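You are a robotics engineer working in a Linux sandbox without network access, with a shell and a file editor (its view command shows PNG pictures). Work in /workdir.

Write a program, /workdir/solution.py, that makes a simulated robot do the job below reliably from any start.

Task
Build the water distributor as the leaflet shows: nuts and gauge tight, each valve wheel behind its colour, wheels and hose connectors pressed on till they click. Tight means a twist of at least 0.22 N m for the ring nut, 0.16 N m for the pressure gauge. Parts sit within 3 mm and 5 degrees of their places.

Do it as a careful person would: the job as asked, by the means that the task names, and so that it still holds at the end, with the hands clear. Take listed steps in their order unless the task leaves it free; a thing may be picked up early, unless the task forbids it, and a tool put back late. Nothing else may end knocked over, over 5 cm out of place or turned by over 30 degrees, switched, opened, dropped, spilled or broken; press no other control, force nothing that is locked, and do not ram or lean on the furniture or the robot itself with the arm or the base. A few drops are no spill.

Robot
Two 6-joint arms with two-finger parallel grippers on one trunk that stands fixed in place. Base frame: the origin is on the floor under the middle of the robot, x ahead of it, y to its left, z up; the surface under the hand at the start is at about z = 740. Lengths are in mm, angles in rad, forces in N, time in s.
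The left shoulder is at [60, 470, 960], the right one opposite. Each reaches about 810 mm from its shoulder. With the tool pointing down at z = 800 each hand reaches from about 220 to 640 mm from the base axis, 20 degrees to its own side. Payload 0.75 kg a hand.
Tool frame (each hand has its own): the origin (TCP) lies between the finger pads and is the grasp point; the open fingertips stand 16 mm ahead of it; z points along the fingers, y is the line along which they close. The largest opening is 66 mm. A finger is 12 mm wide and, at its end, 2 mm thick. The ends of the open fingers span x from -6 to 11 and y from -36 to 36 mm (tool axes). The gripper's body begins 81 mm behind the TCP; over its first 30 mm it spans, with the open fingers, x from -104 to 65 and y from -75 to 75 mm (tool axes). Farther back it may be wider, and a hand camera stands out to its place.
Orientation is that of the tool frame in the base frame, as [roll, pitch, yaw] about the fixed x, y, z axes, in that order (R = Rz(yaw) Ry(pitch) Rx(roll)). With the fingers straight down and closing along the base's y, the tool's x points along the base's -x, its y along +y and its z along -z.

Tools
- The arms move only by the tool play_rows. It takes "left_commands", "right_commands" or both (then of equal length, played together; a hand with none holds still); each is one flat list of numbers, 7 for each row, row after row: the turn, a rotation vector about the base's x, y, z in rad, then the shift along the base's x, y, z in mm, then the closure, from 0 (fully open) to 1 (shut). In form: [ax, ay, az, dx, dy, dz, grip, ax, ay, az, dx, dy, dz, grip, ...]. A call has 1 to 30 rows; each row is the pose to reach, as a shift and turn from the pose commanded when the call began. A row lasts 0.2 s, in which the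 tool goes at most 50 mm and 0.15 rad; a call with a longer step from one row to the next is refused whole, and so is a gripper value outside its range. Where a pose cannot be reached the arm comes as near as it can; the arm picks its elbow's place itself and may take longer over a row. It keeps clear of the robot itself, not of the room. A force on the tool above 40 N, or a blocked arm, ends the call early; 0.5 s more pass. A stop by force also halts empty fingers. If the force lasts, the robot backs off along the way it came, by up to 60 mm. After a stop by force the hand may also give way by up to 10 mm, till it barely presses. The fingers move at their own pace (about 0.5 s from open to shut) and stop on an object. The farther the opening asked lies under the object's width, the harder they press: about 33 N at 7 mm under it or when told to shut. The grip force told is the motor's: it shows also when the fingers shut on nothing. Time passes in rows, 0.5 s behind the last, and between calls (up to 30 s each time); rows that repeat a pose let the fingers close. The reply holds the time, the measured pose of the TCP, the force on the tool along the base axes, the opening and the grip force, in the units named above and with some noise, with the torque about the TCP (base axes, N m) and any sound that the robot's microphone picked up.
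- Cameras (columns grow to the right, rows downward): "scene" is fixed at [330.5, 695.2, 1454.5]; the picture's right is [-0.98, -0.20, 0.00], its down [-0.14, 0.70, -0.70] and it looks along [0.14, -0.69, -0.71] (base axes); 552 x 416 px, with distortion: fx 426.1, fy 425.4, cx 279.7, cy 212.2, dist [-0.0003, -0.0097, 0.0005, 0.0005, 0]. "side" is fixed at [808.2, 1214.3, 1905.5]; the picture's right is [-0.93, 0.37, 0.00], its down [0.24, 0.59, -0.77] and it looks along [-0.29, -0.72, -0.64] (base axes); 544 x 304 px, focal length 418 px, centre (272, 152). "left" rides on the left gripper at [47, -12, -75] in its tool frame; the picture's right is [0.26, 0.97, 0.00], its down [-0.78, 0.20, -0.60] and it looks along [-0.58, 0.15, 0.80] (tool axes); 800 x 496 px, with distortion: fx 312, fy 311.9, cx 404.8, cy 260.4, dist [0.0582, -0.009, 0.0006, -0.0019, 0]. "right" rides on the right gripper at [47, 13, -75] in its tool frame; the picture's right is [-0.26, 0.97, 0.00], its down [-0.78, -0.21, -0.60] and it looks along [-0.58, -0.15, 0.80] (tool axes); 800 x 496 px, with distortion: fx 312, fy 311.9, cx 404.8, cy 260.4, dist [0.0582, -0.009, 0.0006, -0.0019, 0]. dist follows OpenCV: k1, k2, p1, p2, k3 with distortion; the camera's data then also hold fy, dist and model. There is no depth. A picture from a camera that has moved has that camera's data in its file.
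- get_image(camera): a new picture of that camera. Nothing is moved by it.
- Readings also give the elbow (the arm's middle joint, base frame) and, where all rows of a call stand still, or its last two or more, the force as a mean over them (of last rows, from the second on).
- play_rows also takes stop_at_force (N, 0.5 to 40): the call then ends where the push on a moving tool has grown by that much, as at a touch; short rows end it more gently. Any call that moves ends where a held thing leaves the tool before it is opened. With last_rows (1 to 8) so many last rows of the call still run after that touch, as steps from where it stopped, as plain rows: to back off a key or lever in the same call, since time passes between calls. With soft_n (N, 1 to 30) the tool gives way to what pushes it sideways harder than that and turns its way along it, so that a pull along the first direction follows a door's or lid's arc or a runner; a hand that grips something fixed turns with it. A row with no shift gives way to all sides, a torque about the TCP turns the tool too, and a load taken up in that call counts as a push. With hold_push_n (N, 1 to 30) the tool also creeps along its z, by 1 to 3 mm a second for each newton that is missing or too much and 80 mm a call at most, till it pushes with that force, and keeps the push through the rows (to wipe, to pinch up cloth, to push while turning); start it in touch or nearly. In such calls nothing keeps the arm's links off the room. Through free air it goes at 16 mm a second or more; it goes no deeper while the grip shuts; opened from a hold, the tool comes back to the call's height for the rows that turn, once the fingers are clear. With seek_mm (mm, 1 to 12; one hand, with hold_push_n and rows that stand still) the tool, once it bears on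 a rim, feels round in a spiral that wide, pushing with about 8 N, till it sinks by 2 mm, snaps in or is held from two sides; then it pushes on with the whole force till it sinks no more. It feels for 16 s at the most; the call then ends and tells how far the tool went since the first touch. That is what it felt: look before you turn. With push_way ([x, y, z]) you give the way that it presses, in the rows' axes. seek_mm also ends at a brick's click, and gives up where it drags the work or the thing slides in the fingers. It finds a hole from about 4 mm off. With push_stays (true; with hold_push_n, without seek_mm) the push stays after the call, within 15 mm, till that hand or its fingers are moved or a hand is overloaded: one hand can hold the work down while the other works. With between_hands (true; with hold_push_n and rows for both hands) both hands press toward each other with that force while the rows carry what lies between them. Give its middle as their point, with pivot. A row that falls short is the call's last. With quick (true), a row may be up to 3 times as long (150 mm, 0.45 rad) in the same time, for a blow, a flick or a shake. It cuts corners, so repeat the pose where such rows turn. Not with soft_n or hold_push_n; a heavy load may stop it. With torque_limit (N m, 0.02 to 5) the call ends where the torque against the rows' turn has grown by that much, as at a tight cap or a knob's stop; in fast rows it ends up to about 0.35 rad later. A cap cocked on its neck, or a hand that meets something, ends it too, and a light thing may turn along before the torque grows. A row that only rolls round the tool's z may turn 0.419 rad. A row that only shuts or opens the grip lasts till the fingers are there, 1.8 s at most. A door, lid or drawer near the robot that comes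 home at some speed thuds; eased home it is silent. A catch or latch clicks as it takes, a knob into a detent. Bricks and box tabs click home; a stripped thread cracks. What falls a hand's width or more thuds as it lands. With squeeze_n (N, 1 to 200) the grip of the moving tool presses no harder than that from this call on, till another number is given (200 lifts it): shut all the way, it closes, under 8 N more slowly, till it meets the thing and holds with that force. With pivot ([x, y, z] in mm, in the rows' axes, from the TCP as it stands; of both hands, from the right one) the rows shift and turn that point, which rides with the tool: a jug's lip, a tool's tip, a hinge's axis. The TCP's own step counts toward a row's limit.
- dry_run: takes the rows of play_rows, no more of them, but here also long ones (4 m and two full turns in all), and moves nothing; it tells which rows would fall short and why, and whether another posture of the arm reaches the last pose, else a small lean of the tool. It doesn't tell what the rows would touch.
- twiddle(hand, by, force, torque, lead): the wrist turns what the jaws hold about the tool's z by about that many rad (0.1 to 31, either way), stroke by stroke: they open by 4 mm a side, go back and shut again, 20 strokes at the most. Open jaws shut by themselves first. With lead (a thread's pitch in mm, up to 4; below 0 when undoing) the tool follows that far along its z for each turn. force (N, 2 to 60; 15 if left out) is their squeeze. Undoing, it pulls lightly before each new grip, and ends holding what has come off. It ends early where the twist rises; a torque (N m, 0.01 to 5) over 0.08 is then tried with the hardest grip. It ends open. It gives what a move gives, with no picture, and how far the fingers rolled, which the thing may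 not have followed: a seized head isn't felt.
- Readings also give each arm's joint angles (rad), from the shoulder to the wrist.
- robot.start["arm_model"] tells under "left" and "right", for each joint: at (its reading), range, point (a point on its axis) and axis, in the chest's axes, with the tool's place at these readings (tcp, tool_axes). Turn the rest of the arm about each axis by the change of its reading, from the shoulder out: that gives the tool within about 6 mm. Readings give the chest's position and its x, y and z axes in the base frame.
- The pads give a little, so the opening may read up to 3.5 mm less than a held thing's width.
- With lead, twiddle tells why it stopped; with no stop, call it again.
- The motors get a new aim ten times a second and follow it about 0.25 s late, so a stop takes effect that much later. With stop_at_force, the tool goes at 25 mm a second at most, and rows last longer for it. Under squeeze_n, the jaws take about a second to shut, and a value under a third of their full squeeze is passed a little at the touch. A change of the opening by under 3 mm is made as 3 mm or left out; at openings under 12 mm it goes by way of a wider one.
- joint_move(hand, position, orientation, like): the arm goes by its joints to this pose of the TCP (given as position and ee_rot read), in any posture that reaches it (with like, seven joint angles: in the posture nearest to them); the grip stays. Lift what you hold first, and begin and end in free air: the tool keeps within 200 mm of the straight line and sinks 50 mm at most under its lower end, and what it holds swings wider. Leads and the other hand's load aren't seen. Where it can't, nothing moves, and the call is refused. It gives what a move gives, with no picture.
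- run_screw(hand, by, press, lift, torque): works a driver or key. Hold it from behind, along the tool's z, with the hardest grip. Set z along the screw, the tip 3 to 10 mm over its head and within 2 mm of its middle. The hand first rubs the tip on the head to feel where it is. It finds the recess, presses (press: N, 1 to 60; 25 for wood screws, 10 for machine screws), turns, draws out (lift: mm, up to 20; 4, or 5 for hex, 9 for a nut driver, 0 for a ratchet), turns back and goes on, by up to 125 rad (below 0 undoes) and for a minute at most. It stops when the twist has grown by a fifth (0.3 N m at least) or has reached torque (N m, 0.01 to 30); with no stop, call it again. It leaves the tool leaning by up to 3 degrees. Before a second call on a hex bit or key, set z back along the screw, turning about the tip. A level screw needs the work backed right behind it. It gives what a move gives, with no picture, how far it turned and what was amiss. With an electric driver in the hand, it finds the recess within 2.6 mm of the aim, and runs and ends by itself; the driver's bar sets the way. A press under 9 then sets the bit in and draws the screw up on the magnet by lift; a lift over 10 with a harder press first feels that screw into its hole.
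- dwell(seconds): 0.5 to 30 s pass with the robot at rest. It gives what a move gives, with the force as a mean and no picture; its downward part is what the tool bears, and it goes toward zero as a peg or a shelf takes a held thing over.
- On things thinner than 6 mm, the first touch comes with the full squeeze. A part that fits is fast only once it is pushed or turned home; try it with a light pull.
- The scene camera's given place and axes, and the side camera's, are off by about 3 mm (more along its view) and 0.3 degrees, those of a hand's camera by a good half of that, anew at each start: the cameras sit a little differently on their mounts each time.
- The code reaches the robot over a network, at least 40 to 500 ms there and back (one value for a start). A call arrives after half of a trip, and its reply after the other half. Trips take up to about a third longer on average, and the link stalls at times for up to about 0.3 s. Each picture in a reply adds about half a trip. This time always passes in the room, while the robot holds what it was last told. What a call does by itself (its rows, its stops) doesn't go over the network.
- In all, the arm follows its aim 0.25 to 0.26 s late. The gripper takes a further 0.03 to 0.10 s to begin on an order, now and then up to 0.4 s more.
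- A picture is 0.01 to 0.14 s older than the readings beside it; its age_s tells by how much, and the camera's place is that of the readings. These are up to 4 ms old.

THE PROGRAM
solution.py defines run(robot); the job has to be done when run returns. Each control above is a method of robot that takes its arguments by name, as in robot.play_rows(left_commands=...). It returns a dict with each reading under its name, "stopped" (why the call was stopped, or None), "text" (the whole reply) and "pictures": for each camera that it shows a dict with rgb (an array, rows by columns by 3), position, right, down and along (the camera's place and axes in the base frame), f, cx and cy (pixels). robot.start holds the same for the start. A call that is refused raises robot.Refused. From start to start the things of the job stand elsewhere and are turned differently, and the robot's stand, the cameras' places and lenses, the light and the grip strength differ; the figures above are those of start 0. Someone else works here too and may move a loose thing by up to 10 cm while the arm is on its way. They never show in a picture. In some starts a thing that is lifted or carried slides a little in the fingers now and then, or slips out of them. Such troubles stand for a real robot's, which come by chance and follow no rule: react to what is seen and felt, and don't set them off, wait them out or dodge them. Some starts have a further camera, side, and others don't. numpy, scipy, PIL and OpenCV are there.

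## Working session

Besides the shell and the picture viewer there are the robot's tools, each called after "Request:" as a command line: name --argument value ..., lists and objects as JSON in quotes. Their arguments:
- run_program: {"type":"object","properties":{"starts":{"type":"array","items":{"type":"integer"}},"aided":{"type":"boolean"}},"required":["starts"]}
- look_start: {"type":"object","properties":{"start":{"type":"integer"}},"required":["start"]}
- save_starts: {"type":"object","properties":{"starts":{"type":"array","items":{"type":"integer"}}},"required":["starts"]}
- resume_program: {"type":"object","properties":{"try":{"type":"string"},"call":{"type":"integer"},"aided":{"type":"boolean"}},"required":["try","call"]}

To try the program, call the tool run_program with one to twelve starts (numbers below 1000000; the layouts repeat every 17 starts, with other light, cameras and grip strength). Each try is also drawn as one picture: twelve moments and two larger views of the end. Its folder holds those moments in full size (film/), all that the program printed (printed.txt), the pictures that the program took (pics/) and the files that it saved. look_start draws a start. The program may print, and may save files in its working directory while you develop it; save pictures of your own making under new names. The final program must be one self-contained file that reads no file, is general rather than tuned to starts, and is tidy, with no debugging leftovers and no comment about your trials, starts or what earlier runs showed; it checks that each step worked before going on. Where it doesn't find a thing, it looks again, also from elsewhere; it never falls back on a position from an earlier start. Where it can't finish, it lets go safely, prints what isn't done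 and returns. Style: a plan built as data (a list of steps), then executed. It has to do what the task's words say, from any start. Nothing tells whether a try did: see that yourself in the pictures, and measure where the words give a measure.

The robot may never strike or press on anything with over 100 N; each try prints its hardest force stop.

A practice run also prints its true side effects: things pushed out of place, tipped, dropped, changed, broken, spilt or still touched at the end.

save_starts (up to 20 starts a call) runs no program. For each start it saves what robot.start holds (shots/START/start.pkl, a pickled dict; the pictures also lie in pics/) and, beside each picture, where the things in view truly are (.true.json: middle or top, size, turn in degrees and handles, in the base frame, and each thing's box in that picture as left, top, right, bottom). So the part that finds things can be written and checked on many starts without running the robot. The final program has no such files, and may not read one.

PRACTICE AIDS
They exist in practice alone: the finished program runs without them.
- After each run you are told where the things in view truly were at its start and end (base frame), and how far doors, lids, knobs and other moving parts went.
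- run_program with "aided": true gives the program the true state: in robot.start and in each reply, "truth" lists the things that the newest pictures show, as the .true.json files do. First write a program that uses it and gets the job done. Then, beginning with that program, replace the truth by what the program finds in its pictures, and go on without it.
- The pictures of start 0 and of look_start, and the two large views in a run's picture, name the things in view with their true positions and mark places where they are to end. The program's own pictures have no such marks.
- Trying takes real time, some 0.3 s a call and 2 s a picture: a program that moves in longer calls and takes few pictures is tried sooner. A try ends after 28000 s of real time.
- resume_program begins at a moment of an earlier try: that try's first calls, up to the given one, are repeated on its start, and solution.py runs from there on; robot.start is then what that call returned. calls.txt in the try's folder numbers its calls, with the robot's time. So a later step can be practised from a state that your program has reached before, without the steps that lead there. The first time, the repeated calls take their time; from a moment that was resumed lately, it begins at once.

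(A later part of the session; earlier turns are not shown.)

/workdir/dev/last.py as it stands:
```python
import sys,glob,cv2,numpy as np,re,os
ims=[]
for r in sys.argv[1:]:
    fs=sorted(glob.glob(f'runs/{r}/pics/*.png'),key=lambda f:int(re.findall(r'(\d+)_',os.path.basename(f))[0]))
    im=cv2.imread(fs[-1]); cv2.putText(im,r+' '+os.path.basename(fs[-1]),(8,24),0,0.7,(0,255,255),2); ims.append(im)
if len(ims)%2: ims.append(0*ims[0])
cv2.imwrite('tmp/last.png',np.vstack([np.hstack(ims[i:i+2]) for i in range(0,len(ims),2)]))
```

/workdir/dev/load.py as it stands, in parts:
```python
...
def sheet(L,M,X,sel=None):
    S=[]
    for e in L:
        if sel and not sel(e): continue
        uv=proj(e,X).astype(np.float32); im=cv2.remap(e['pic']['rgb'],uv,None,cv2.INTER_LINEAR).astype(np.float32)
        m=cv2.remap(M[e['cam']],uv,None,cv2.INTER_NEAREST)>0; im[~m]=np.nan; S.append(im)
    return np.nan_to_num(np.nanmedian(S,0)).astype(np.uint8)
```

View /workdir/tmp/last.png

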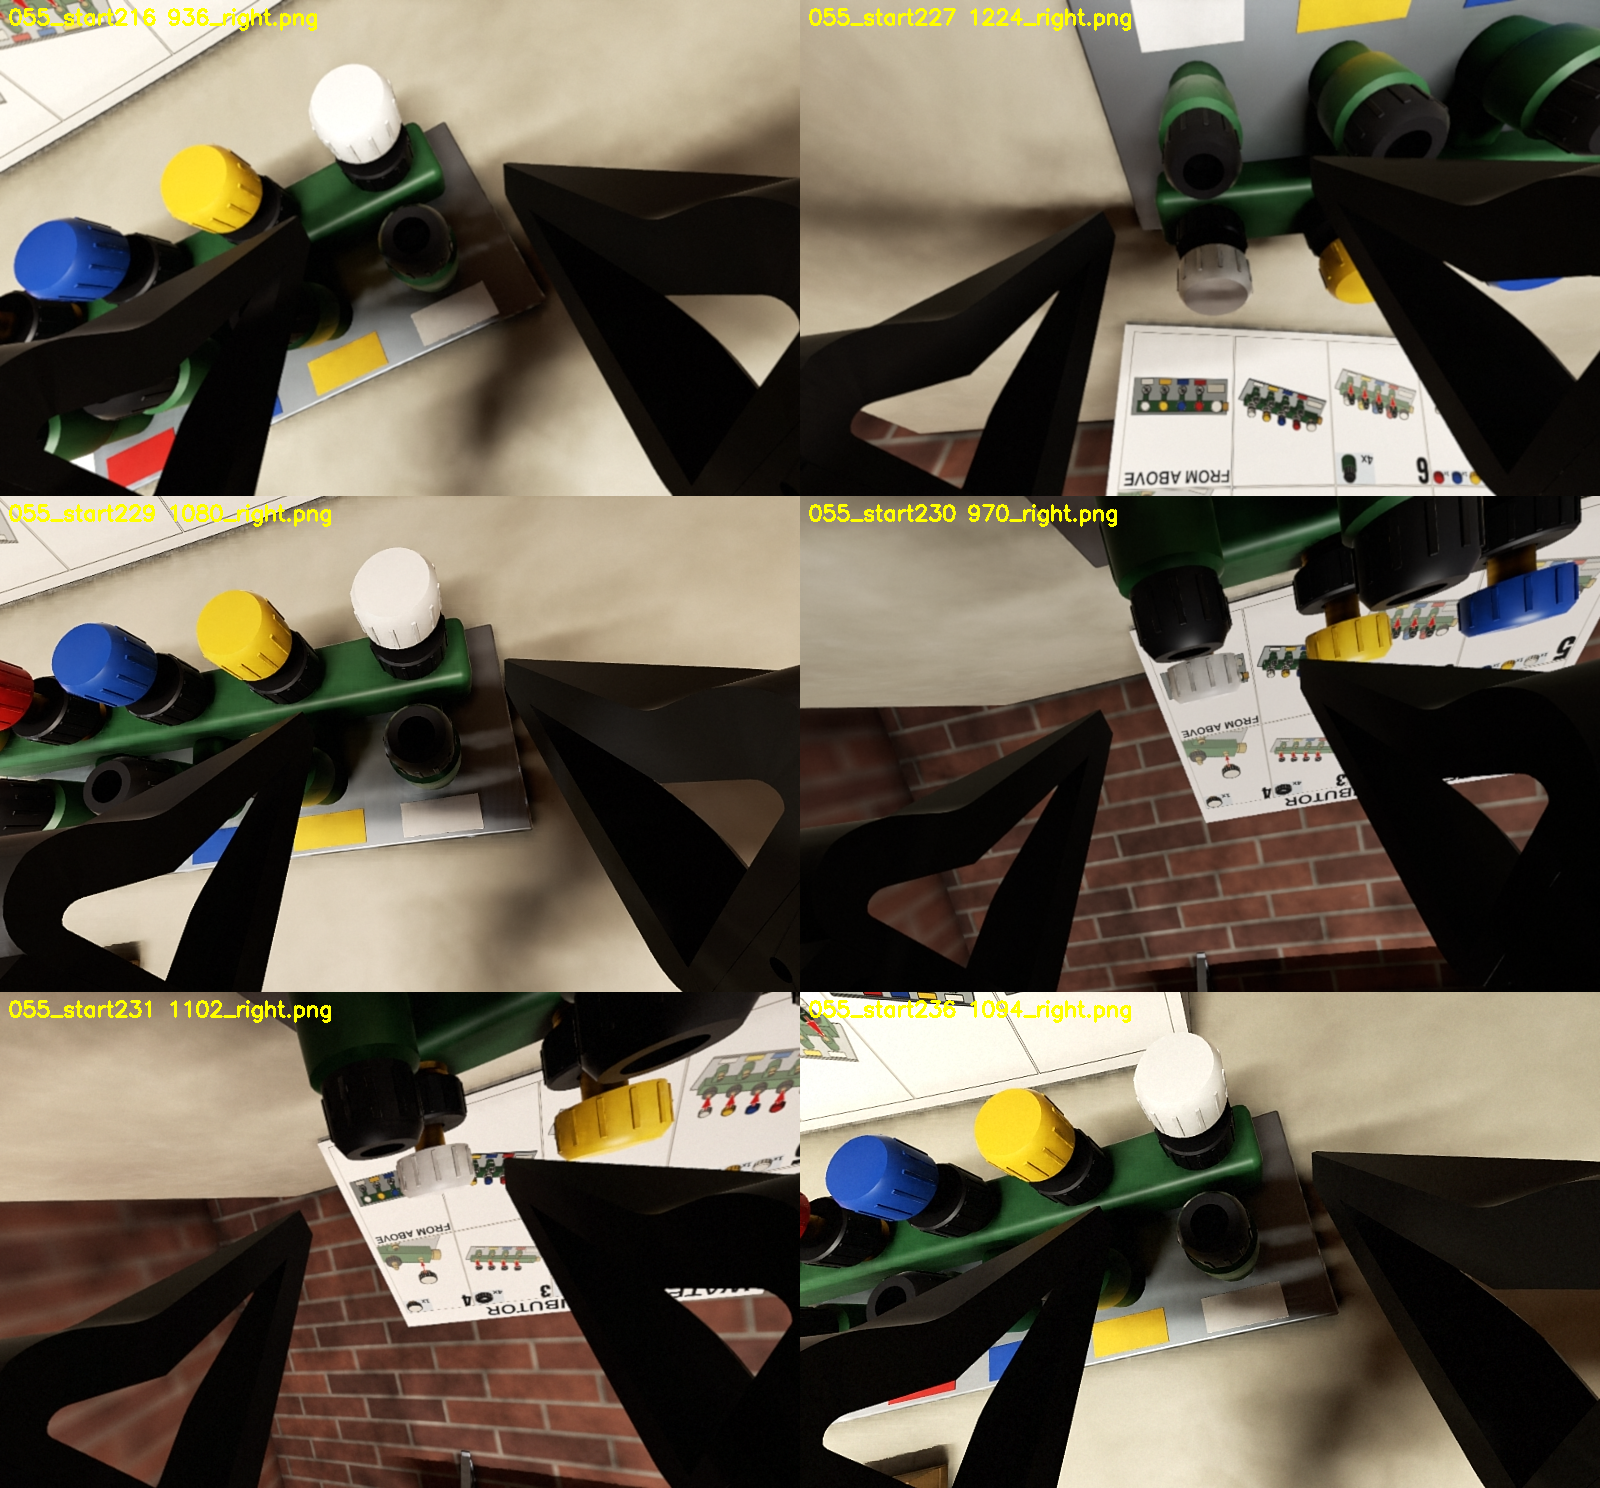

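Request:
run_program --starts '[306,307,308,309,310,322]' --aided false

```text
start 306: the program ran to its end; ended at 2216 s after 1034 calls; force stops 0; side effects: none; picture: runs/056_start306/film.png
truly, at the start (base frame, mm): water distributor middle [451.0, -60.0, 767.0], turned -86.0 degrees; valve insert middle [288.0, 175.0, 761.0], turned 114.0 degrees; valve insert middle [309.0, 373.0, 761.0], turned 42.0 degrees; valve insert middle [269.0, -16.0, 761.0], turned -71.0 degrees; valve insert middle [261.0, 66.0, 750.0], turned 99.0 degrees; ring nut middle [289.0, -73.0, 747.0], turned -86.0 degrees; ring nut middle [300.0, -139.0, 747.0], turned -100.0 degrees; ring nut middle [330.0, -222.0, 747.0], turned -74.0 degrees; ring nut middle [314.0, -288.0, 747.0], turned -89.0 degrees; pressure gauge middle [344.0, 281.0, 755.0], turned -106.0 degrees; red valve wheel middle [513.0, 277.0, 749.0], turned -178.0 degrees; blue valve wheel middle [403.0, 194.0, 749.0], turned -94.0 degrees; yellow valve wheel middle [524.0, 188.0, 749.0], turned -70.0 degrees; white valve wheel middle [458.0, 164.0, 749.0], turned -83.0 degrees; hose connector middle [377.0, -307.0, 762.0], turned -96.0 degrees; hose connector middle [383.0, -371.0, 756.0], turned 41.0 degrees
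truly, at the end (base frame, mm): water distributor middle [449.0, -60.0, 767.0], turned -85.0 degrees; valve insert middle [488.0, -122.0, 800.0], turned 144.0 degrees; valve insert middle [483.0, -56.0, 800.0], turned 105.0 degrees; valve insert middle [477.0, 9.0, 800.0], turned 49.0 degrees; valve insert middle [494.0, -189.0, 800.0], turned 103.0 degrees; ring nut middle [477.0, 9.0, 792.0], turned 17.0 degrees; ring nut middle [482.0, -57.0, 792.0], turned -132.0 degrees; ring nut middle [488.0, -123.0, 792.0], turned -119.0 degrees; ring nut middle [493.0, -188.0, 792.0], turned -17.0 degrees; pressure gauge middle [472.0, 75.0, 793.0], turned -131.0 degrees; red valve wheel middle [477.0, 9.0, 820.0], turned -73.0 degrees; blue valve wheel middle [483.0, -56.0, 820.0], turned -49.0 degrees; yellow valve wheel middle [488.0, -122.0, 820.0], turned -25.0 degrees; white valve wheel middle [494.0, -189.0, 820.0], turned -114.0 degrees; hose connector middle [423.0, 5.0, 793.0], turned -171.0 degrees; hose connector middle [440.0, -193.0, 793.0], turned -90.0 degrees
insert 4: the insert slipped out
insert 4: the insert slipped out
The distributor is built.

start 307: the program ran to its end; ended at 2493 s after 1134 calls; force stops 0; side effects: none; picture: runs/056_start307/film.png
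truly, at the start (base frame, mm): water distributor middle [553.0, -1.0, 767.0], turned -91.0 degrees; valve insert middle [389.0, 292.0, 761.0], turned -126.0 degrees; valve insert middle [648.0, 304.0, 761.0], turned -132.0 degrees; valve insert middle [309.0, 113.0, 761.0], turned -175.0 degrees; valve insert middle [318.0, -149.0, 761.0], turned 5.0 degrees; ring nut middle [376.0, -32.0, 747.0], turned 12.0 degrees; ring nut middle [442.0, -8.0, 747.0], turned -70.0 degrees; ring nut middle [433.0, -88.0, 747.0], turned -90.0 degrees; ring nut middle [432.0, -156.0, 747.0], turned -78.0 degrees; pressure gauge middle [404.0, 354.0, 755.0], turned -95.0 degrees; red valve wheel middle [588.0, 270.0, 749.0], turned -61.0 degrees; blue valve wheel middle [447.0, 242.0, 749.0], turned -102.0 degrees; yellow valve wheel middle [525.0, 236.0, 749.0], turned 123.0 degrees; white valve wheel middle [507.0, 321.0, 749.0], turned -68.0 degrees; hose connector middle [590.0, -250.0, 762.0], turned -72.0 degrees; hose connector middle [393.0, -299.0, 762.0], turned -76.0 degrees
truly, at the end (base frame, mm): water distributor middle [503.0, 11.0, 767.0], turned -80.0 degrees; valve insert middle [560.0, -112.0, 800.0], turned -97.0 degrees; valve insert middle [536.0, 18.0, 800.0], turned 152.0 degrees; valve insert middle [548.0, -47.0, 800.0], turned -56.0 degrees; ring nut middle [525.0, 83.0, 792.0], turned 102.0 degrees; ring nut middle [536.0, 18.0, 792.0], turned -40.0 degrees; ring nut middle [560.0, -112.0, 792.0], turned -19.0 degrees; ring nut middle [548.0, -47.0, 792.0], turned 47.0 degrees; pressure gauge middle [513.0, 147.0, 793.0], turned -120.0 degrees; red valve wheel middle [524.0, 83.0, 820.0], turned -121.0 degrees; blue valve wheel middle [536.0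, 18.0, 820.0], turned 167.0 degrees; yellow valve wheel middle [548.0, -47.0, 820.0], turned -177.0 degrees; white valve wheel middle [560.0, -112.0, 820.0], turned 51.0 degrees; hose connector middle [483.0, 8.0, 793.0], turned -26.0 degrees; hose connector middle [471.0, 73.0, 793.0], turned -121.0 degrees; hose connector middle [495.0, -57.0, 793.0], turned -69.0 degrees
blue wheel: the blue wheel does not go on
blue wheel: the blue wheel is not where it was
The distributor is built.

start 308: the program ran to its end; ended at 1742 s after 885 calls; force stops 0; side effects: none; picture: runs/056_start308/film.png
truly, at the start (base frame, mm): water distributor middle [507.0, 103.0, 767.0], turned -90.0 degrees; valve insert middle [411.0, 130.0, 761.0], turned 39.0 degrees; valve insert middle [415.0, 270.0, 761.0], turned -30.0 degrees; valve insert middle [617.0, -55.0, 761.0], turned -29.0 degrees; valve insert middle [318.0, 197.0, 761.0], turned -127.0 degrees; ring nut middle [336.0, 98.0, 747.0], turned -97.0 degrees; ring nut middle [400.0, 2.0, 747.0], turned 115.0 degrees; ring nut middle [325.0, -70.0, 747.0], turned -66.0 degrees; ring nut middle [381.0, -137.0, 747.0], turned -77.0 degrees; pressure gauge middle [356.0, 423.0, 755.0], turned -74.0 degrees; red valve wheel middle [634.0, 442.0, 749.0], turned -101.0 degrees; blue valve wheel middle [467.0, 352.0, 749.0], turned -93.0 degrees; yellow valve wheel middle [619.0, 362.0, 749.0], turned -84.0 degrees; white valve wheel middle [577.0, 442.0, 749.0], turned 175.0 degrees; hose connector middle [457.0, -146.0, 762.0], turned -73.0 degrees; hose connector middle [433.0, -231.0, 756.0], turned -28.0 degrees
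truly, at the end (base frame, mm): water distributor middle [507.0, 105.0, 767.0], turned -90.0 degrees; valve insert middle [540.0, 106.0, 800.0], turned 38.0 degrees; valve insert middle [541.0, 40.0, 800.0], turned 90.0 degrees; valve insert middle [540.0, -27.0, 800.0], turned -61.0 degrees; valve insert middle [541.0, 171.0, 800.0], turned -8.0 degrees; ring nut middle [540.0, 171.0, 792.0], turned -80.0 degrees; ring nut middle [541.0, 105.0, 792.0], turned 117.0 degrees; ring nut middle [541.0, 39.0, 792.0], turned 25.0 degrees; ring nut middle [541.0, -27.0, 792.0], turned -11.0 degrees; pressure gauge middle [540.0, 237.0, 793.0], turned -154.0 degrees; red valve wheel middle [541.0, 171.0, 820.0], turned -162.0 degrees; blue valve wheel middle [540.0, 106.0, 820.0], turned 72.0 degrees; yellow valve wheel middle [541.0, 40.0, 820.0], turned -159.0 degrees; white valve wheel middle [540.0, -27.0, 820.0], turned 71.0 degrees; hose connector middle [487.0, 39.0, 793.0], turned -118.0 degrees; hose connector middle [487.0, 105.0, 793.0], turned -120.0 degrees
The distributor is built.

start 309: the program ran to its end; ended at 1783 s after 878 calls; force stops 0; side effects: none; picture: runs/056_start309/film.png
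truly, at the start (base frame, mm): water distributor middle [432.0, 49.0, 767.0], turned -93.0 degrees; valve insert middle [642.0, 239.0, 761.0], turned 133.0 degrees; valve insert middle [408.0, 479.0, 761.0], turned -165.0 degrees; valve insert middle [565.0, 13.0, 761.0], turned -18.0 degrees; valve insert middle [557.0, -111.0, 761.0], turned 6.0 degrees; ring nut middle [284.0, 38.0, 747.0], turned -103.0 degrees; ring nut middle [315.0, -54.0, 747.0], turned -89.0 degrees; ring nut middle [319.0, -114.0, 747.0], turned -101.0 degrees; ring nut middle [335.0, -182.0, 747.0], turned -108.0 degrees; pressure gauge middle [307.0, 339.0, 755.0], turned -99.0 degrees; red valve wheel middle [559.0, 335.0, 749.0], turned -134.0 degrees; blue valve wheel middle [386.0, 305.0, 749.0], turned 111.0 degrees; yellow valve wheel middle [475.0, 332.0, 749.0], turned -79.0 degrees; white valve wheel middle [347.0, 402.0, 749.0], turned -63.0 degrees; hose connector middle [533.0, -188.0, 762.0], turned -72.0 degrees; hose connector middle [414.0, -190.0, 762.0], turned -98.0 degrees
truly, at the end (base frame, mm): water distributor middle [433.0, 49.0, 767.0], turned -93.0 degrees; valve insert middle [461.0, -83.0, 800.0], turned -36.0 degrees; valve insert middle [470.0, 114.0, 800.0], turned 0.0 degrees; valve insert middle [464.0, -17.0, 800.0], turned -35.0 degrees; valve insert middle [467.0, 48.0, 800.0], turned -23.0 degrees; ring nut middle [470.0, 114.0, 792.0], turned -166.0 degrees; ring nut middle [467.0, 48.0, 792.0], turned -2.0 degrees; ring nut middle [464.0, -18.0, 792.0], turned -19.0 degrees; ring nut middle [461.0, -84.0, 792.0], turned -3.0 degrees; pressure gauge middle [473.0, 180.0, 793.0], turned 45.0 degrees; red valve wheel middle [470.0, 114.0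, 820.0], turned -44.0 degrees; blue valve wheel middle [467.0, 48.0, 820.0], turned 21.0 degrees; yellow valve wheel middle [464.0, -17.0, 820.0], turned -169.0 degrees; white valve wheel middle [461.0, -83.0, 820.0], turned -3.0 degrees; hose connector middle [410.0, -15.0, 793.0], turned -43.0 degrees; hose connector middle [413.0, 51.0, 793.0], turned -21.0 degrees
insert 2: the insert is not where it was
The distributor is built.

start 310: the program ran to its end; ended at 2246 s after 1092 calls; force stops 0; side effects: none; picture: runs/056_start310/film.png
truly, at the start (base frame, mm): water distributor middle [601.0, 82.0, 767.0], turned -90.0 degrees; valve insert middle [637.0, 334.0, 761.0], turned 87.0 degrees; valve insert middle [398.0, 372.0, 761.0], turned 34.0 degrees; valve insert middle [369.0, -9.0, 761.0], turned -22.0 degrees; valve insert middle [734.0, 313.0, 761.0], turned 6.0 degrees; ring nut middle [420.0, 93.0, 747.0], turned -21.0 degrees; ring nut middle [489.0, 46.0, 747.0], turned -61.0 degrees; ring nut middle [486.0, -142.0, 747.0], turned -66.0 degrees; ring nut middle [394.0, -127.0, 747.0], turned -81.0 degrees; pressure gauge middle [440.0, 440.0, 755.0], turned -98.0 degrees; red valve wheel middle [675.0, 450.0, 749.0], turned -76.0 degrees; blue valve wheel middle [491.0, 365.0, 749.0], turned -79.0 degrees; yellow valve wheel middle [586.0, 350.0, 749.0], turned -94.0 degrees; white valve wheel middle [502.0, 460.0, 749.0], turned 61.0 degrees; hose connector middle [476.0, -61.0, 762.0], turned -90.0 degrees; hose connector middle [431.0, -226.0, 762.0], turned -113.0 degrees
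truly, at the end (base frame, mm): water distributor middle [511.0, 97.0, 767.0], turned -96.0 degrees; valve insert middle [531.0, -37.0, 800.0], turned -47.0 degrees; valve insert middle [552.0, 160.0, 800.0], turned -59.0 degrees; valve insert middle [544.0, 94.0, 800.0], turned -54.0 degrees; valve insert middle [537.0, 29.0, 800.0], turned 24.0 degrees; ring nut middle [545.0, 94.0, 792.0], turned -38.0 degrees; ring nut middle [552.0, 160.0, 792.0], turned 3.0 degrees; ring nut middle [531.0, -37.0, 792.0], turned 18.0 degrees; ring nut middle [538.0, 29.0, 792.0], turned -24.0 degrees; pressure gauge middle [558.0, 226.0, 793.0], turned -113.0 degrees; red valve wheel middle [552.0, 160.0, 820.0], turned -76.0 degrees; blue valve wheel middle [544.0, 94.0, 820.0], turned -169.0 degrees; yellow valve wheel middle [537.0, 29.0, 820.0], turned -20.0 degrees; white valve wheel middle [531.0, -37.0, 820.0], turned -59.0 degrees; hose connector middle [491.0, 100.0, 793.0], turned -165.0 degrees; hose connector middle [498.0, 165.0, 793.0], turned -171.0 degrees
insert 3: the insert slipped out
The distributor is built.

start 322: the program ran to its end; ended at 2412 s after 1164 calls; force stops 0; side effects: none; picture: runs/056_start322/film.png
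truly, at the start (base frame, mm): water distributor middle [544.0, -26.0, 767.0], turned -94.0 degrees; valve insert middle [313.0, 111.0, 761.0], turned -7.0 degrees; valve insert middle [404.0, 274.0, 761.0], turned 84.0 degrees; valve insert middle [435.0, -76.0, 761.0], turned -61.0 degrees; valve insert middle [319.0, -110.0, 761.0], turned -119.0 degrees; ring nut middle [378.0, -22.0, 747.0], turned -71.0 degrees; ring nut middle [370.0, -82.0, 747.0], turned -91.0 degrees; ring nut middle [375.0, -137.0, 747.0], turned -86.0 degrees; ring nut middle [373.0, -218.0, 747.0], turned -60.0 degrees; pressure gauge middle [320.0, 267.0, 755.0], turned -92.0 degrees; red valve wheel middle [473.0, 199.0, 749.0], turned 11.0 degrees; blue valve wheel middle [532.0, 196.0, 749.0], turned -61.0 degrees; yellow valve wheel middle [538.0, 282.0, 749.0], turned -74.0 degrees; white valve wheel middle [457.0, 270.0, 749.0], turned -108.0 degrees; hose connector middle [436.0, -145.0, 762.0], turned -90.0 degrees; hose connector middle [466.0, -249.0, 762.0], turned -113.0 degrees
truly, at the end (base frame, mm): water distributor middle [506.0, -34.0, 767.0], turned -87.0 degrees; valve insert middle [543.0, -98.0, 800.0], turned -51.0 degrees; valve insert middle [547.0, -164.0, 800.0], turned 113.0 degrees; valve insert middle [536.0, 35.0, 800.0], turned -32.0 degrees; valve insert middle [539.0, -31.0, 800.0], turned 166.0 degrees; ring nut middle [536.0, 35.0, 792.0], turned 17.0 degrees; ring nut middle [543.0, -97.0, 792.0], turned -22.0 degrees; ring nut middle [540.0, -31.0, 792.0], turned -143.0 degrees; ring nut middle [547.0, -163.0, 792.0], turned 8.0 degrees; pressure gauge middle [532.0, 100.0, 793.0], turned -106.0 degrees; red valve wheel middle [536.0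, 35.0, 820.0], turned -49.0 degrees; blue valve wheel middle [539.0, -31.0, 820.0], turned -136.0 degrees; yellow valve wheel middle [543.0, -98.0, 820.0], turned 60.0 degrees; white valve wheel middle [547.0, -164.0, 820.0], turned 13.0 degrees; hose connector middle [482.0, 32.0, 793.0], turned -15.0 degrees; hose connector middle [486.0, -34.0, 793.0], turned -172.0 degrees
insert 1: the connector is not where it was
blue wheel: the blue wheel does not go on
The distributor is built.
```

```bash
cd /workdir && cmp solution.py tmp/solution_055.py && echo same; ls runs | tail -7; python3 dev/last.py 056_start306 056_start307 056_start308 056_start309 056_start310 056_start322
```

```text
same
055_start236
056_start306
056_start307
056_start308
056_start309
056_start310
056_start322
```

View /workdir/tmp/last.png

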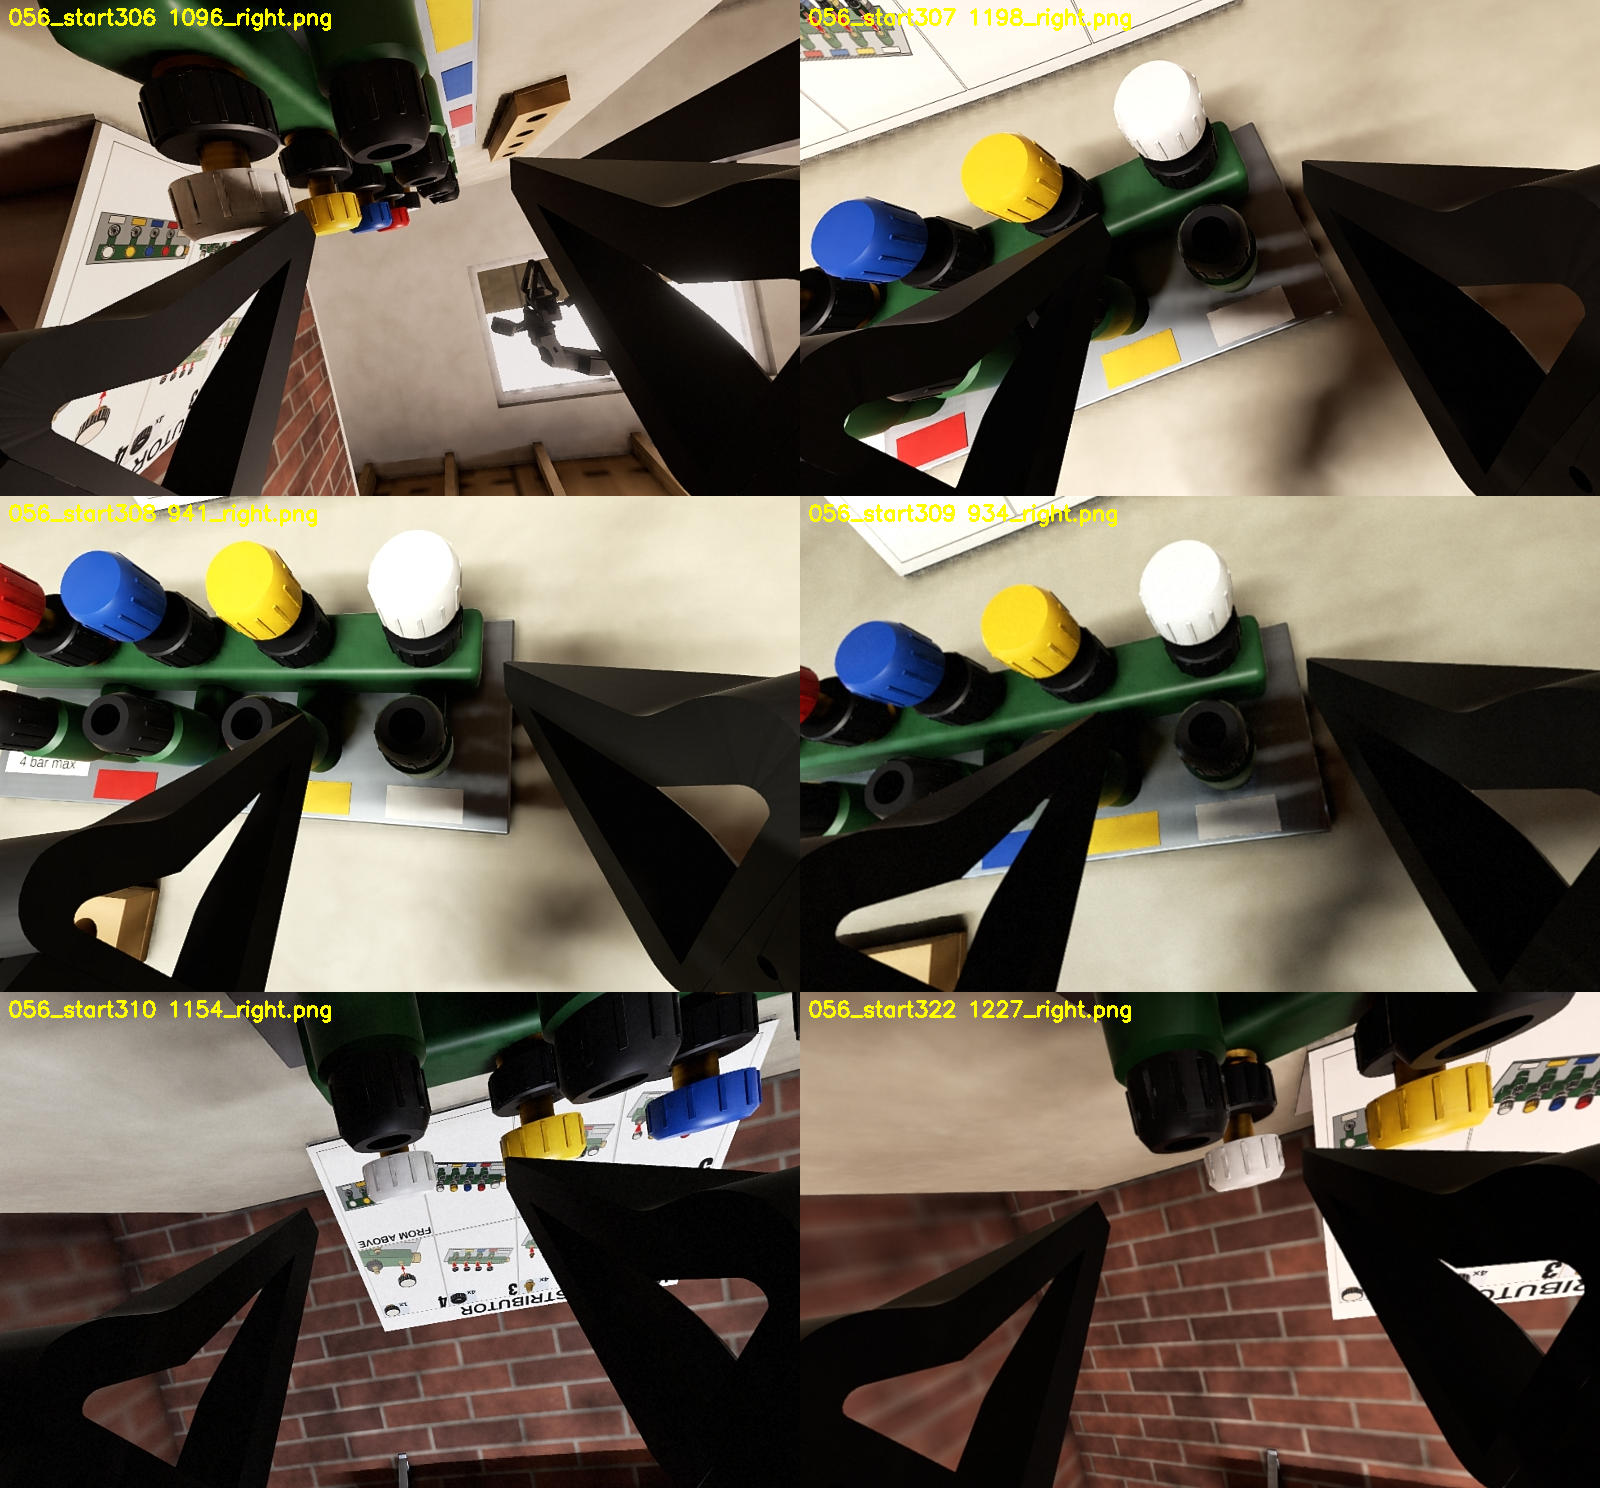

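```bash
cd /workdir && for r in 056_start307 056_start322; do echo $r; ls runs/$r/pics | grep png | sed 's/.png//' | sort -n | awk '{printf "%s ",$0}' | sed 's/_right/R/g; s/_left/L/g' | tr ' ' '\n' | awk '$0+0>650{printf "%s ",$0}'; echo; done
```

```text
056_start307
669R 672R 678R 764R 767L 774L 841L 844L 850L 863L 865L 871L 885L 900L 906L 908L 915L 917L 919L 921L 923L 925L 927L 929L 931L 934L 936L 938L 940L 942L 944L 948R 950R 952R 954R 956R 958R 960R 962R 964R 966R 968R 970R 972R 974R 976R 979R 986L 988L 990L 992L 994L 996L 998L 1000L 1002L 1004L 1006L 1010R 1012R 1014R 1016R 1018R 1020R 1022R 1024R 1026R 1029R 1031R 1033R 1035R 1041R 1055R 1058L 1064L 1076L 1079L 1085L 1093R 1099R 1111R 1113R 1119R 1131R 1135R 1141R 1154R 1157R 1163R 1175R 1178R 1185R 1198R 
056_start322
731R 733R 740R 828R 831L 837L 919L 921L 928L 942L 944L 950L 964L 977L 982L 984L 991L 993L 995L 997L 999L 1001L 1003L 1005L 1007L 1009L 1011L 1013L 1017R 1019R 1022R 1024R 1026R 1028R 1030R 1032R 1034R 1036R 1038R 1040R 1042R 1048R 1062R 1065L 1072L 1081R 1088R 1101R 1105L 1111L 1118R 1125R 1139R 1142R 1148R 1161R 1163R 1169R 1183R 1185R 1192R 1204R 1207R 1215R 1227R 
```

```bash
cd /workdir && cat src/60_hands.py
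```

```text
# ---------------------------------------------------------------- taking, carrying and setting down


class Hold:
    """A part between the pads, which centre and square it: its place and axes in the tool's frame."""

    def __init__(self, arm, part, height):
        self.arm, self.part, self.height = arm, part, height
        self.note(*arm.pose())
        pinch = self.pinch * [1, 0, 1]
        self.R = align(self.R[:, 2], self.R[:, 2] * [1, 0, 1]) @ self.R
        self.p += pinch - self.pinch

    def note(self, p, R):
        self.p, self.R = R.T @ (self.part.p - p), R.T @ self.part.R

    def where(self):
        p, R = self.arm.pose()
        self.part.p, self.part.R = p + R @ self.p, R @ self.R
        return self.part.p

    @property
    def pinch(self):
        return self.p + self.height * self.R[:, 2]

    @property
    def slant(self):
        return float(np.degrees(np.arctan2(-self.R[0, 2], -self.R[2, 2])))

    @property
    def lost(self):
        return self.arm.width < GRIPS[self.part.kind].width / 3

    def check(self):
        """Where the part's foot is, if it is still held."""
        if self.lost:
            raise Trouble(f"the {self.part.kind} slipped out")
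        return self.where()

    def points(self):
        return self.part.solids[0].rims @ self.R.T + self.p

    def upright(self, origin, heading):
        """The tool's pose that holds the part upright with its foot at a point."""
        R = tool(heading, self.slant)
        R = align(R @ self.R[:, 2], Z) @ R
        return origin - R @ self.p, R


def in_fingers(part, height, view, others):
    """A held part as a view shows it, for it may have swung and slid between the pads; None if it does not show."""
    across = view.tool[:, 1]
    swings, *slides = np.arange(-24, 25, 1.5), np.arange(-10, 7.1, 0.5), np.arange(-6, 6.1, 0.5), np.arange(-1.5, 1.6, 0.5)
    ways = np.array([part.axis, np.cross(across, part.axis), across])
    shifts = np.stack(np.meshgrid(*slides, indexing="ij"), -1) @ ways

    def swung(swing):
        R = turn(rad(swing) * across) @ part.R
        return Thing(part.kind, part.p + height * (part.axis - R[:, 2]), R)

    match = np.array([edge_match(view, *some_edges(view, swung(swing), others, 250), shifts) for swing in swings])
    (swing, *shift), best = summit(match, (swings, *slides), (1.5, 1, 1, 1))
    seen = swung(swing)
    seen.p = seen.p + shift @ ways
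    return seen if best > 0.2 else None


class Hands(Bench):
    """Moves parts about."""

    def hover(self, way, alone=True):
        """Bring the open hand over the place of a grip, and look."""
        arm = self.arms[way["arm"]]
        p, R = grip_pose(way)
        if arm.width < OPENING - 3:
            arm.fingers(OPENING)
        self.travel(arm, p + (HOVER - max(way["lean"], 0) / 4) * Z, R, alone)
        return arm, self.look(arm)

    def lower(self, arm, p, R):
        """Go straight down to a pose, slowing. Tells whether the hand got there."""
        height = arm.pose()[0][2] - p[2]
        arm.play([(p + share * height * Z, R) for share in (1, 0.9, 0.7, 0.45, 0.25, 0.12, 0.05, 0.02, 0)])
        if norm(arm.pose()[0] - p) < (7 if arm.read("ft_force")[2] > 7 else 13):
            arm.settle(p, R)
        return norm(arm.pose()[0] - p) < 4.5

    def descend(self, arm, p, R):
        if not self.lower(arm, p, R):
            raise Trouble("the hand met something on its way down")

    def rise(self, arm, height=HOVER - 5):
        p, R = arm.pose()
        arm.play([(p + share * height * Z, R) for share in (0.05, 0.15, 0.35, 0.6, 0.85, 1)])

    def pinch(self, arm, width):
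        """Shut the fingers. Tells whether they hold something of this width; if not, they open again."""
        arm.fingers(0)
        if abs(arm.width - width) < 3:
            return True
        arm.fingers(max(arm.width, width) + GAP)
        return False

    def let_go(self, arm):
        """Take the load off the fingers, then open them."""
        arm.play([arm.pose()])
        arm.fingers(arm.width + GAP)
        arm.hold = None

    def confirm(self, part, view):
        """Note a loose part's pose from a close view. Tells whether it rests much as was thought."""
        others, lying, was = self.things(part), abs(part.axis[2]) < 0.9, (part.middle, part.axis)
        p, R, match = locate(part, view, others, 10, np.arange(-15, 16, 1.5) if lying else np.zeros(1))
        if match and not lying and 180 in TILTS[part.kind]:
            flipped = locate(Thing(part.kind, 2 * part.middle - part.p, part.R * [1, -1, -1]), view, others, 10, np.zeros(1))
            if flipped[2] and flipped[2] > match + 0.06:
                p, R, match = flipped
        if not match or match < 0.18:
            raise Trouble(f"the {part.kind} is not where it was")
        part.p, part.R = p, R
        return norm(part.middle - was[0]) < 5 and angle(part.axis, was[1]) < 12

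    def pick(self, part, way):
        """Take a part, after a close look. Returns the arm, or None if another grip is called for."""
        arm, view = self.hover(way)
        axes, height = part.R, grip_height(part.kind, way["slant"])
        if not self.confirm(part, view):
            return None
        way["heading"] += np.degrees(turn_of(part.R @ axes.T)[2])
        arm.fingers(way["opening"])
        self.descend(arm, *grip_pose(way, part.at(height * Z)))
        if self.pinch(arm, GRIPS[part.kind].width):
            arm.hold = Hold(arm, part, height)
        else:
            arm.mishaps.append(arm.pose())
        self.rise(arm)
        return arm.hold and arm

    def measure(self, arm):
        """See how the part sits in the fingers now. Returns the view, or None if that cannot be made out."""
        hold, view = arm.hold, self.look(arm)
        hold.check()
        seen = in_fingers(hold.part, hold.height, view, self.things(hold.part))
        if seen:
            hold.part.p, hold.part.R = seen.p, seen.R
            hold.note(view.p, view.tool)
        return seen and view

    def sight_seat(self, view):
        if not view:
            raise Trouble("the part is not seen in the fingers")
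        self.follow_base(view)

    def carry(self, arm, places):
        """Take the held part to the best of these places. On the table it is set down; over a seat it stays in the hand."""
        hold = arm.hold
        for _ in range(3):
            hold.check()
            slant = hold.slant
            cost = onward(places, self.arms.index(arm), slant)
            if not np.isfinite(cost.min(initial=np.inf)):
                raise Trouble(f"the {hold.part.kind} sits askew in the fingers")
            place = places[cost.argmin()]
            R = tool(place["heading"], slant if place["rest"] < 0 else place["lean"])
            self.travel(arm, place["point"] + (HOVER - 5) * Z - R @ hold.pinch, R)
            view = self.measure(arm)
            if abs(hold.slant - slant) < 5:
                break
        if place["rest"] >= 0:
            self.set_down(arm, place["point"], R)
        else:
            self.sight_seat(view)
        return place

    def set_down(self, arm, point, R):
        hold, part = arm.hold, arm.hold.part
        lowest = (np.r_[hold.points(), TIP + Z] @ R[2]).min()
        if not self.lower(arm, np.r_[(point - R @ hold.pinch)[:2], TABLE + 0.3 - lowest], R) and arm.read("ft_force")[2] < 5:
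            raise Trouble("the hand does not get down to the table")
        hold.where()
        self.let_go(arm)
        tilt = min(TILTS[part.kind], key=lambda tilt: abs(tilt - angle(part.axis, Z)))
        rest = resting(part.kind, np.r_[(part.middle if tilt else part.p)[:2], TABLE], tilt, np.degrees(np.arctan2(part.axis[1], part.axis[0])))
        part.p, part.R = rest.p, rest.R
        self.rise(arm)

    def choose(self, parts, places):
        """The cheapest part to take to these places: its cost, the part, and the grip."""
        best = np.inf, None, None
        for part in parts:
            ways = grasps(self.arms, part, Relief(self.things(part)))
            cost = worth(ways, places) if len(ways) else [np.inf]
            if min(cost) < best[0]:
                best = min(cost), part, ways[np.argmin(cost)]
        return best

    def route(self, parts, ends):
        """The part to take, the grip, and the places to take it to: the ends, and stops on the table where no one grip serves."""
        kind, relief = parts[0].kind, Relief(self.things())
        places, stops = ends, np.zeros(0, STANCE)
        cost, part, way = self.choose(parts, places)
        for hops, tilt in enumerate(TILTS[kind][:2], 1):
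            if cost > ends["cost"].min() + 1 + hops * (HOP + 3):
                stops = np.r_[stops, rests(self.arms, kind, self.spots(relief), tilt, relief, stops["rest"].max(initial=0) + 1)]
                places = relays(ends, stops)
                cost, part, way = self.choose(parts, places)
        if cost > NO_WAY:
            raise Trouble(f"no grip takes the {kind} to its place")
        return part, way, places

    def fetch(self, parts, ends):
        """Bring one of these parts to one of these ends. Returns the arm and its stance."""
        if not parts or not len(ends):
            raise Trouble("its place is out of reach" if parts else "the part is not seen")
        for _ in range(9):
            part, way, places = self.route(parts, ends)
            arm, parts = self.pick(part, way), [part]
            if arm:
                place = self.carry(arm, places)
                if not place["relay"]:
                    return arm, place
        raise Trouble(f"the {part.kind} does not get to its place")

    def rest_places(self, kind, relief):
        """The ways to set a part down on a free place, standing rather than otherwise."""
        places = np.concatenate([rests(self.arms, kind, self.spots(relief), tilt, relief) for tilt in TILTS[kind][:3]])
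        places["total"] += 3 * (places["slant"] != places["lean"])
        return places
```

```bash
cd /workdir && cat > dev/sheet.py <<'E'
import sys,glob,cv2,numpy as np
ims=[]
for a in sys.argv[1:]:
    if '_' in a: r=a; continue
    f=[f for f in glob.glob(f'runs/{r}/pics/*.png') if int(f.split('/')[-1].split('_')[0])==int(a)][0]
    im=cv2.imread(f)[:400,130:670].copy(); cv2.putText(im,r[-3:]+' '+a,(8,24),0,0.7,(0,255,255),2); ims.append(im)
while len(ims)%3: ims.append(0*ims[0])
cv2.imwrite('tmp/sheet.png',np.vstack([np.hstack(ims[i:i+3]) for i in range(0,len(ims),3)]))
E
python3 dev/sheet.py 056_start307 865 871 885 900 906 1041 056_start322 944 950 964 977 982 1048; sed -n 800,850p runs/056_start307/calls.txt | awk '{printf "%s ",$0; if(NR%6==0) print ""}'
```

```text
800 1743.7 s play_rows 801 1744.0 s get_image 802 1749.7 s play_rows 803 1750.0 s get_image 804 1751.8 s play_rows 805 1754.7 s play_rows 
806 1756.3 s play_rows 807 1758.5 s play_rows 808 1764.0 s play_rows 809 1764.3 s get_image 810 1767.5 s play_rows 811 1769.7 s play_rows 
812 1772.0 s play_rows 813 1774.2 s play_rows 814 1776.4 s play_rows 815 1778.7 s play_rows 816 1781.1 s play_rows 817 1783.3 s play_rows 
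818 1785.5 s play_rows 819 1787.8 s play_rows 820 1790.0 s play_rows 821 1792.2 s play_rows 822 1794.7 s play_rows 823 1795.0 s get_image 
824 1798.3 s play_rows 825 1800.5 s play_rows 826 1802.7 s play_rows 827 1804.9 s play_rows 828 1807.2 s play_rows 829 1809.4 s play_rows 
830 1811.6 s play_rows 831 1813.8 s play_rows 832 1816.0 s play_rows 833 1818.3 s play_rows 834 1820.5 s play_rows 835 1822.8 s play_rows 
836 1825.2 s play_rows 837 1825.5 s get_image 838 1828.7 s play_rows 839 1830.9 s play_rows 840 1833.1 s play_rows 841 1835.4 s play_rows 
842 1837.8 s play_rows 843 1838.1 s get_image 844 1846.4 s play_rows 845 1846.7 s get_image 846 1850.3 s play_rows 847 1851.6 s play_rows 
848 1853.2 s play_rows 849 1855.4 s play_rows 850 1857.0 s play_rows 
```

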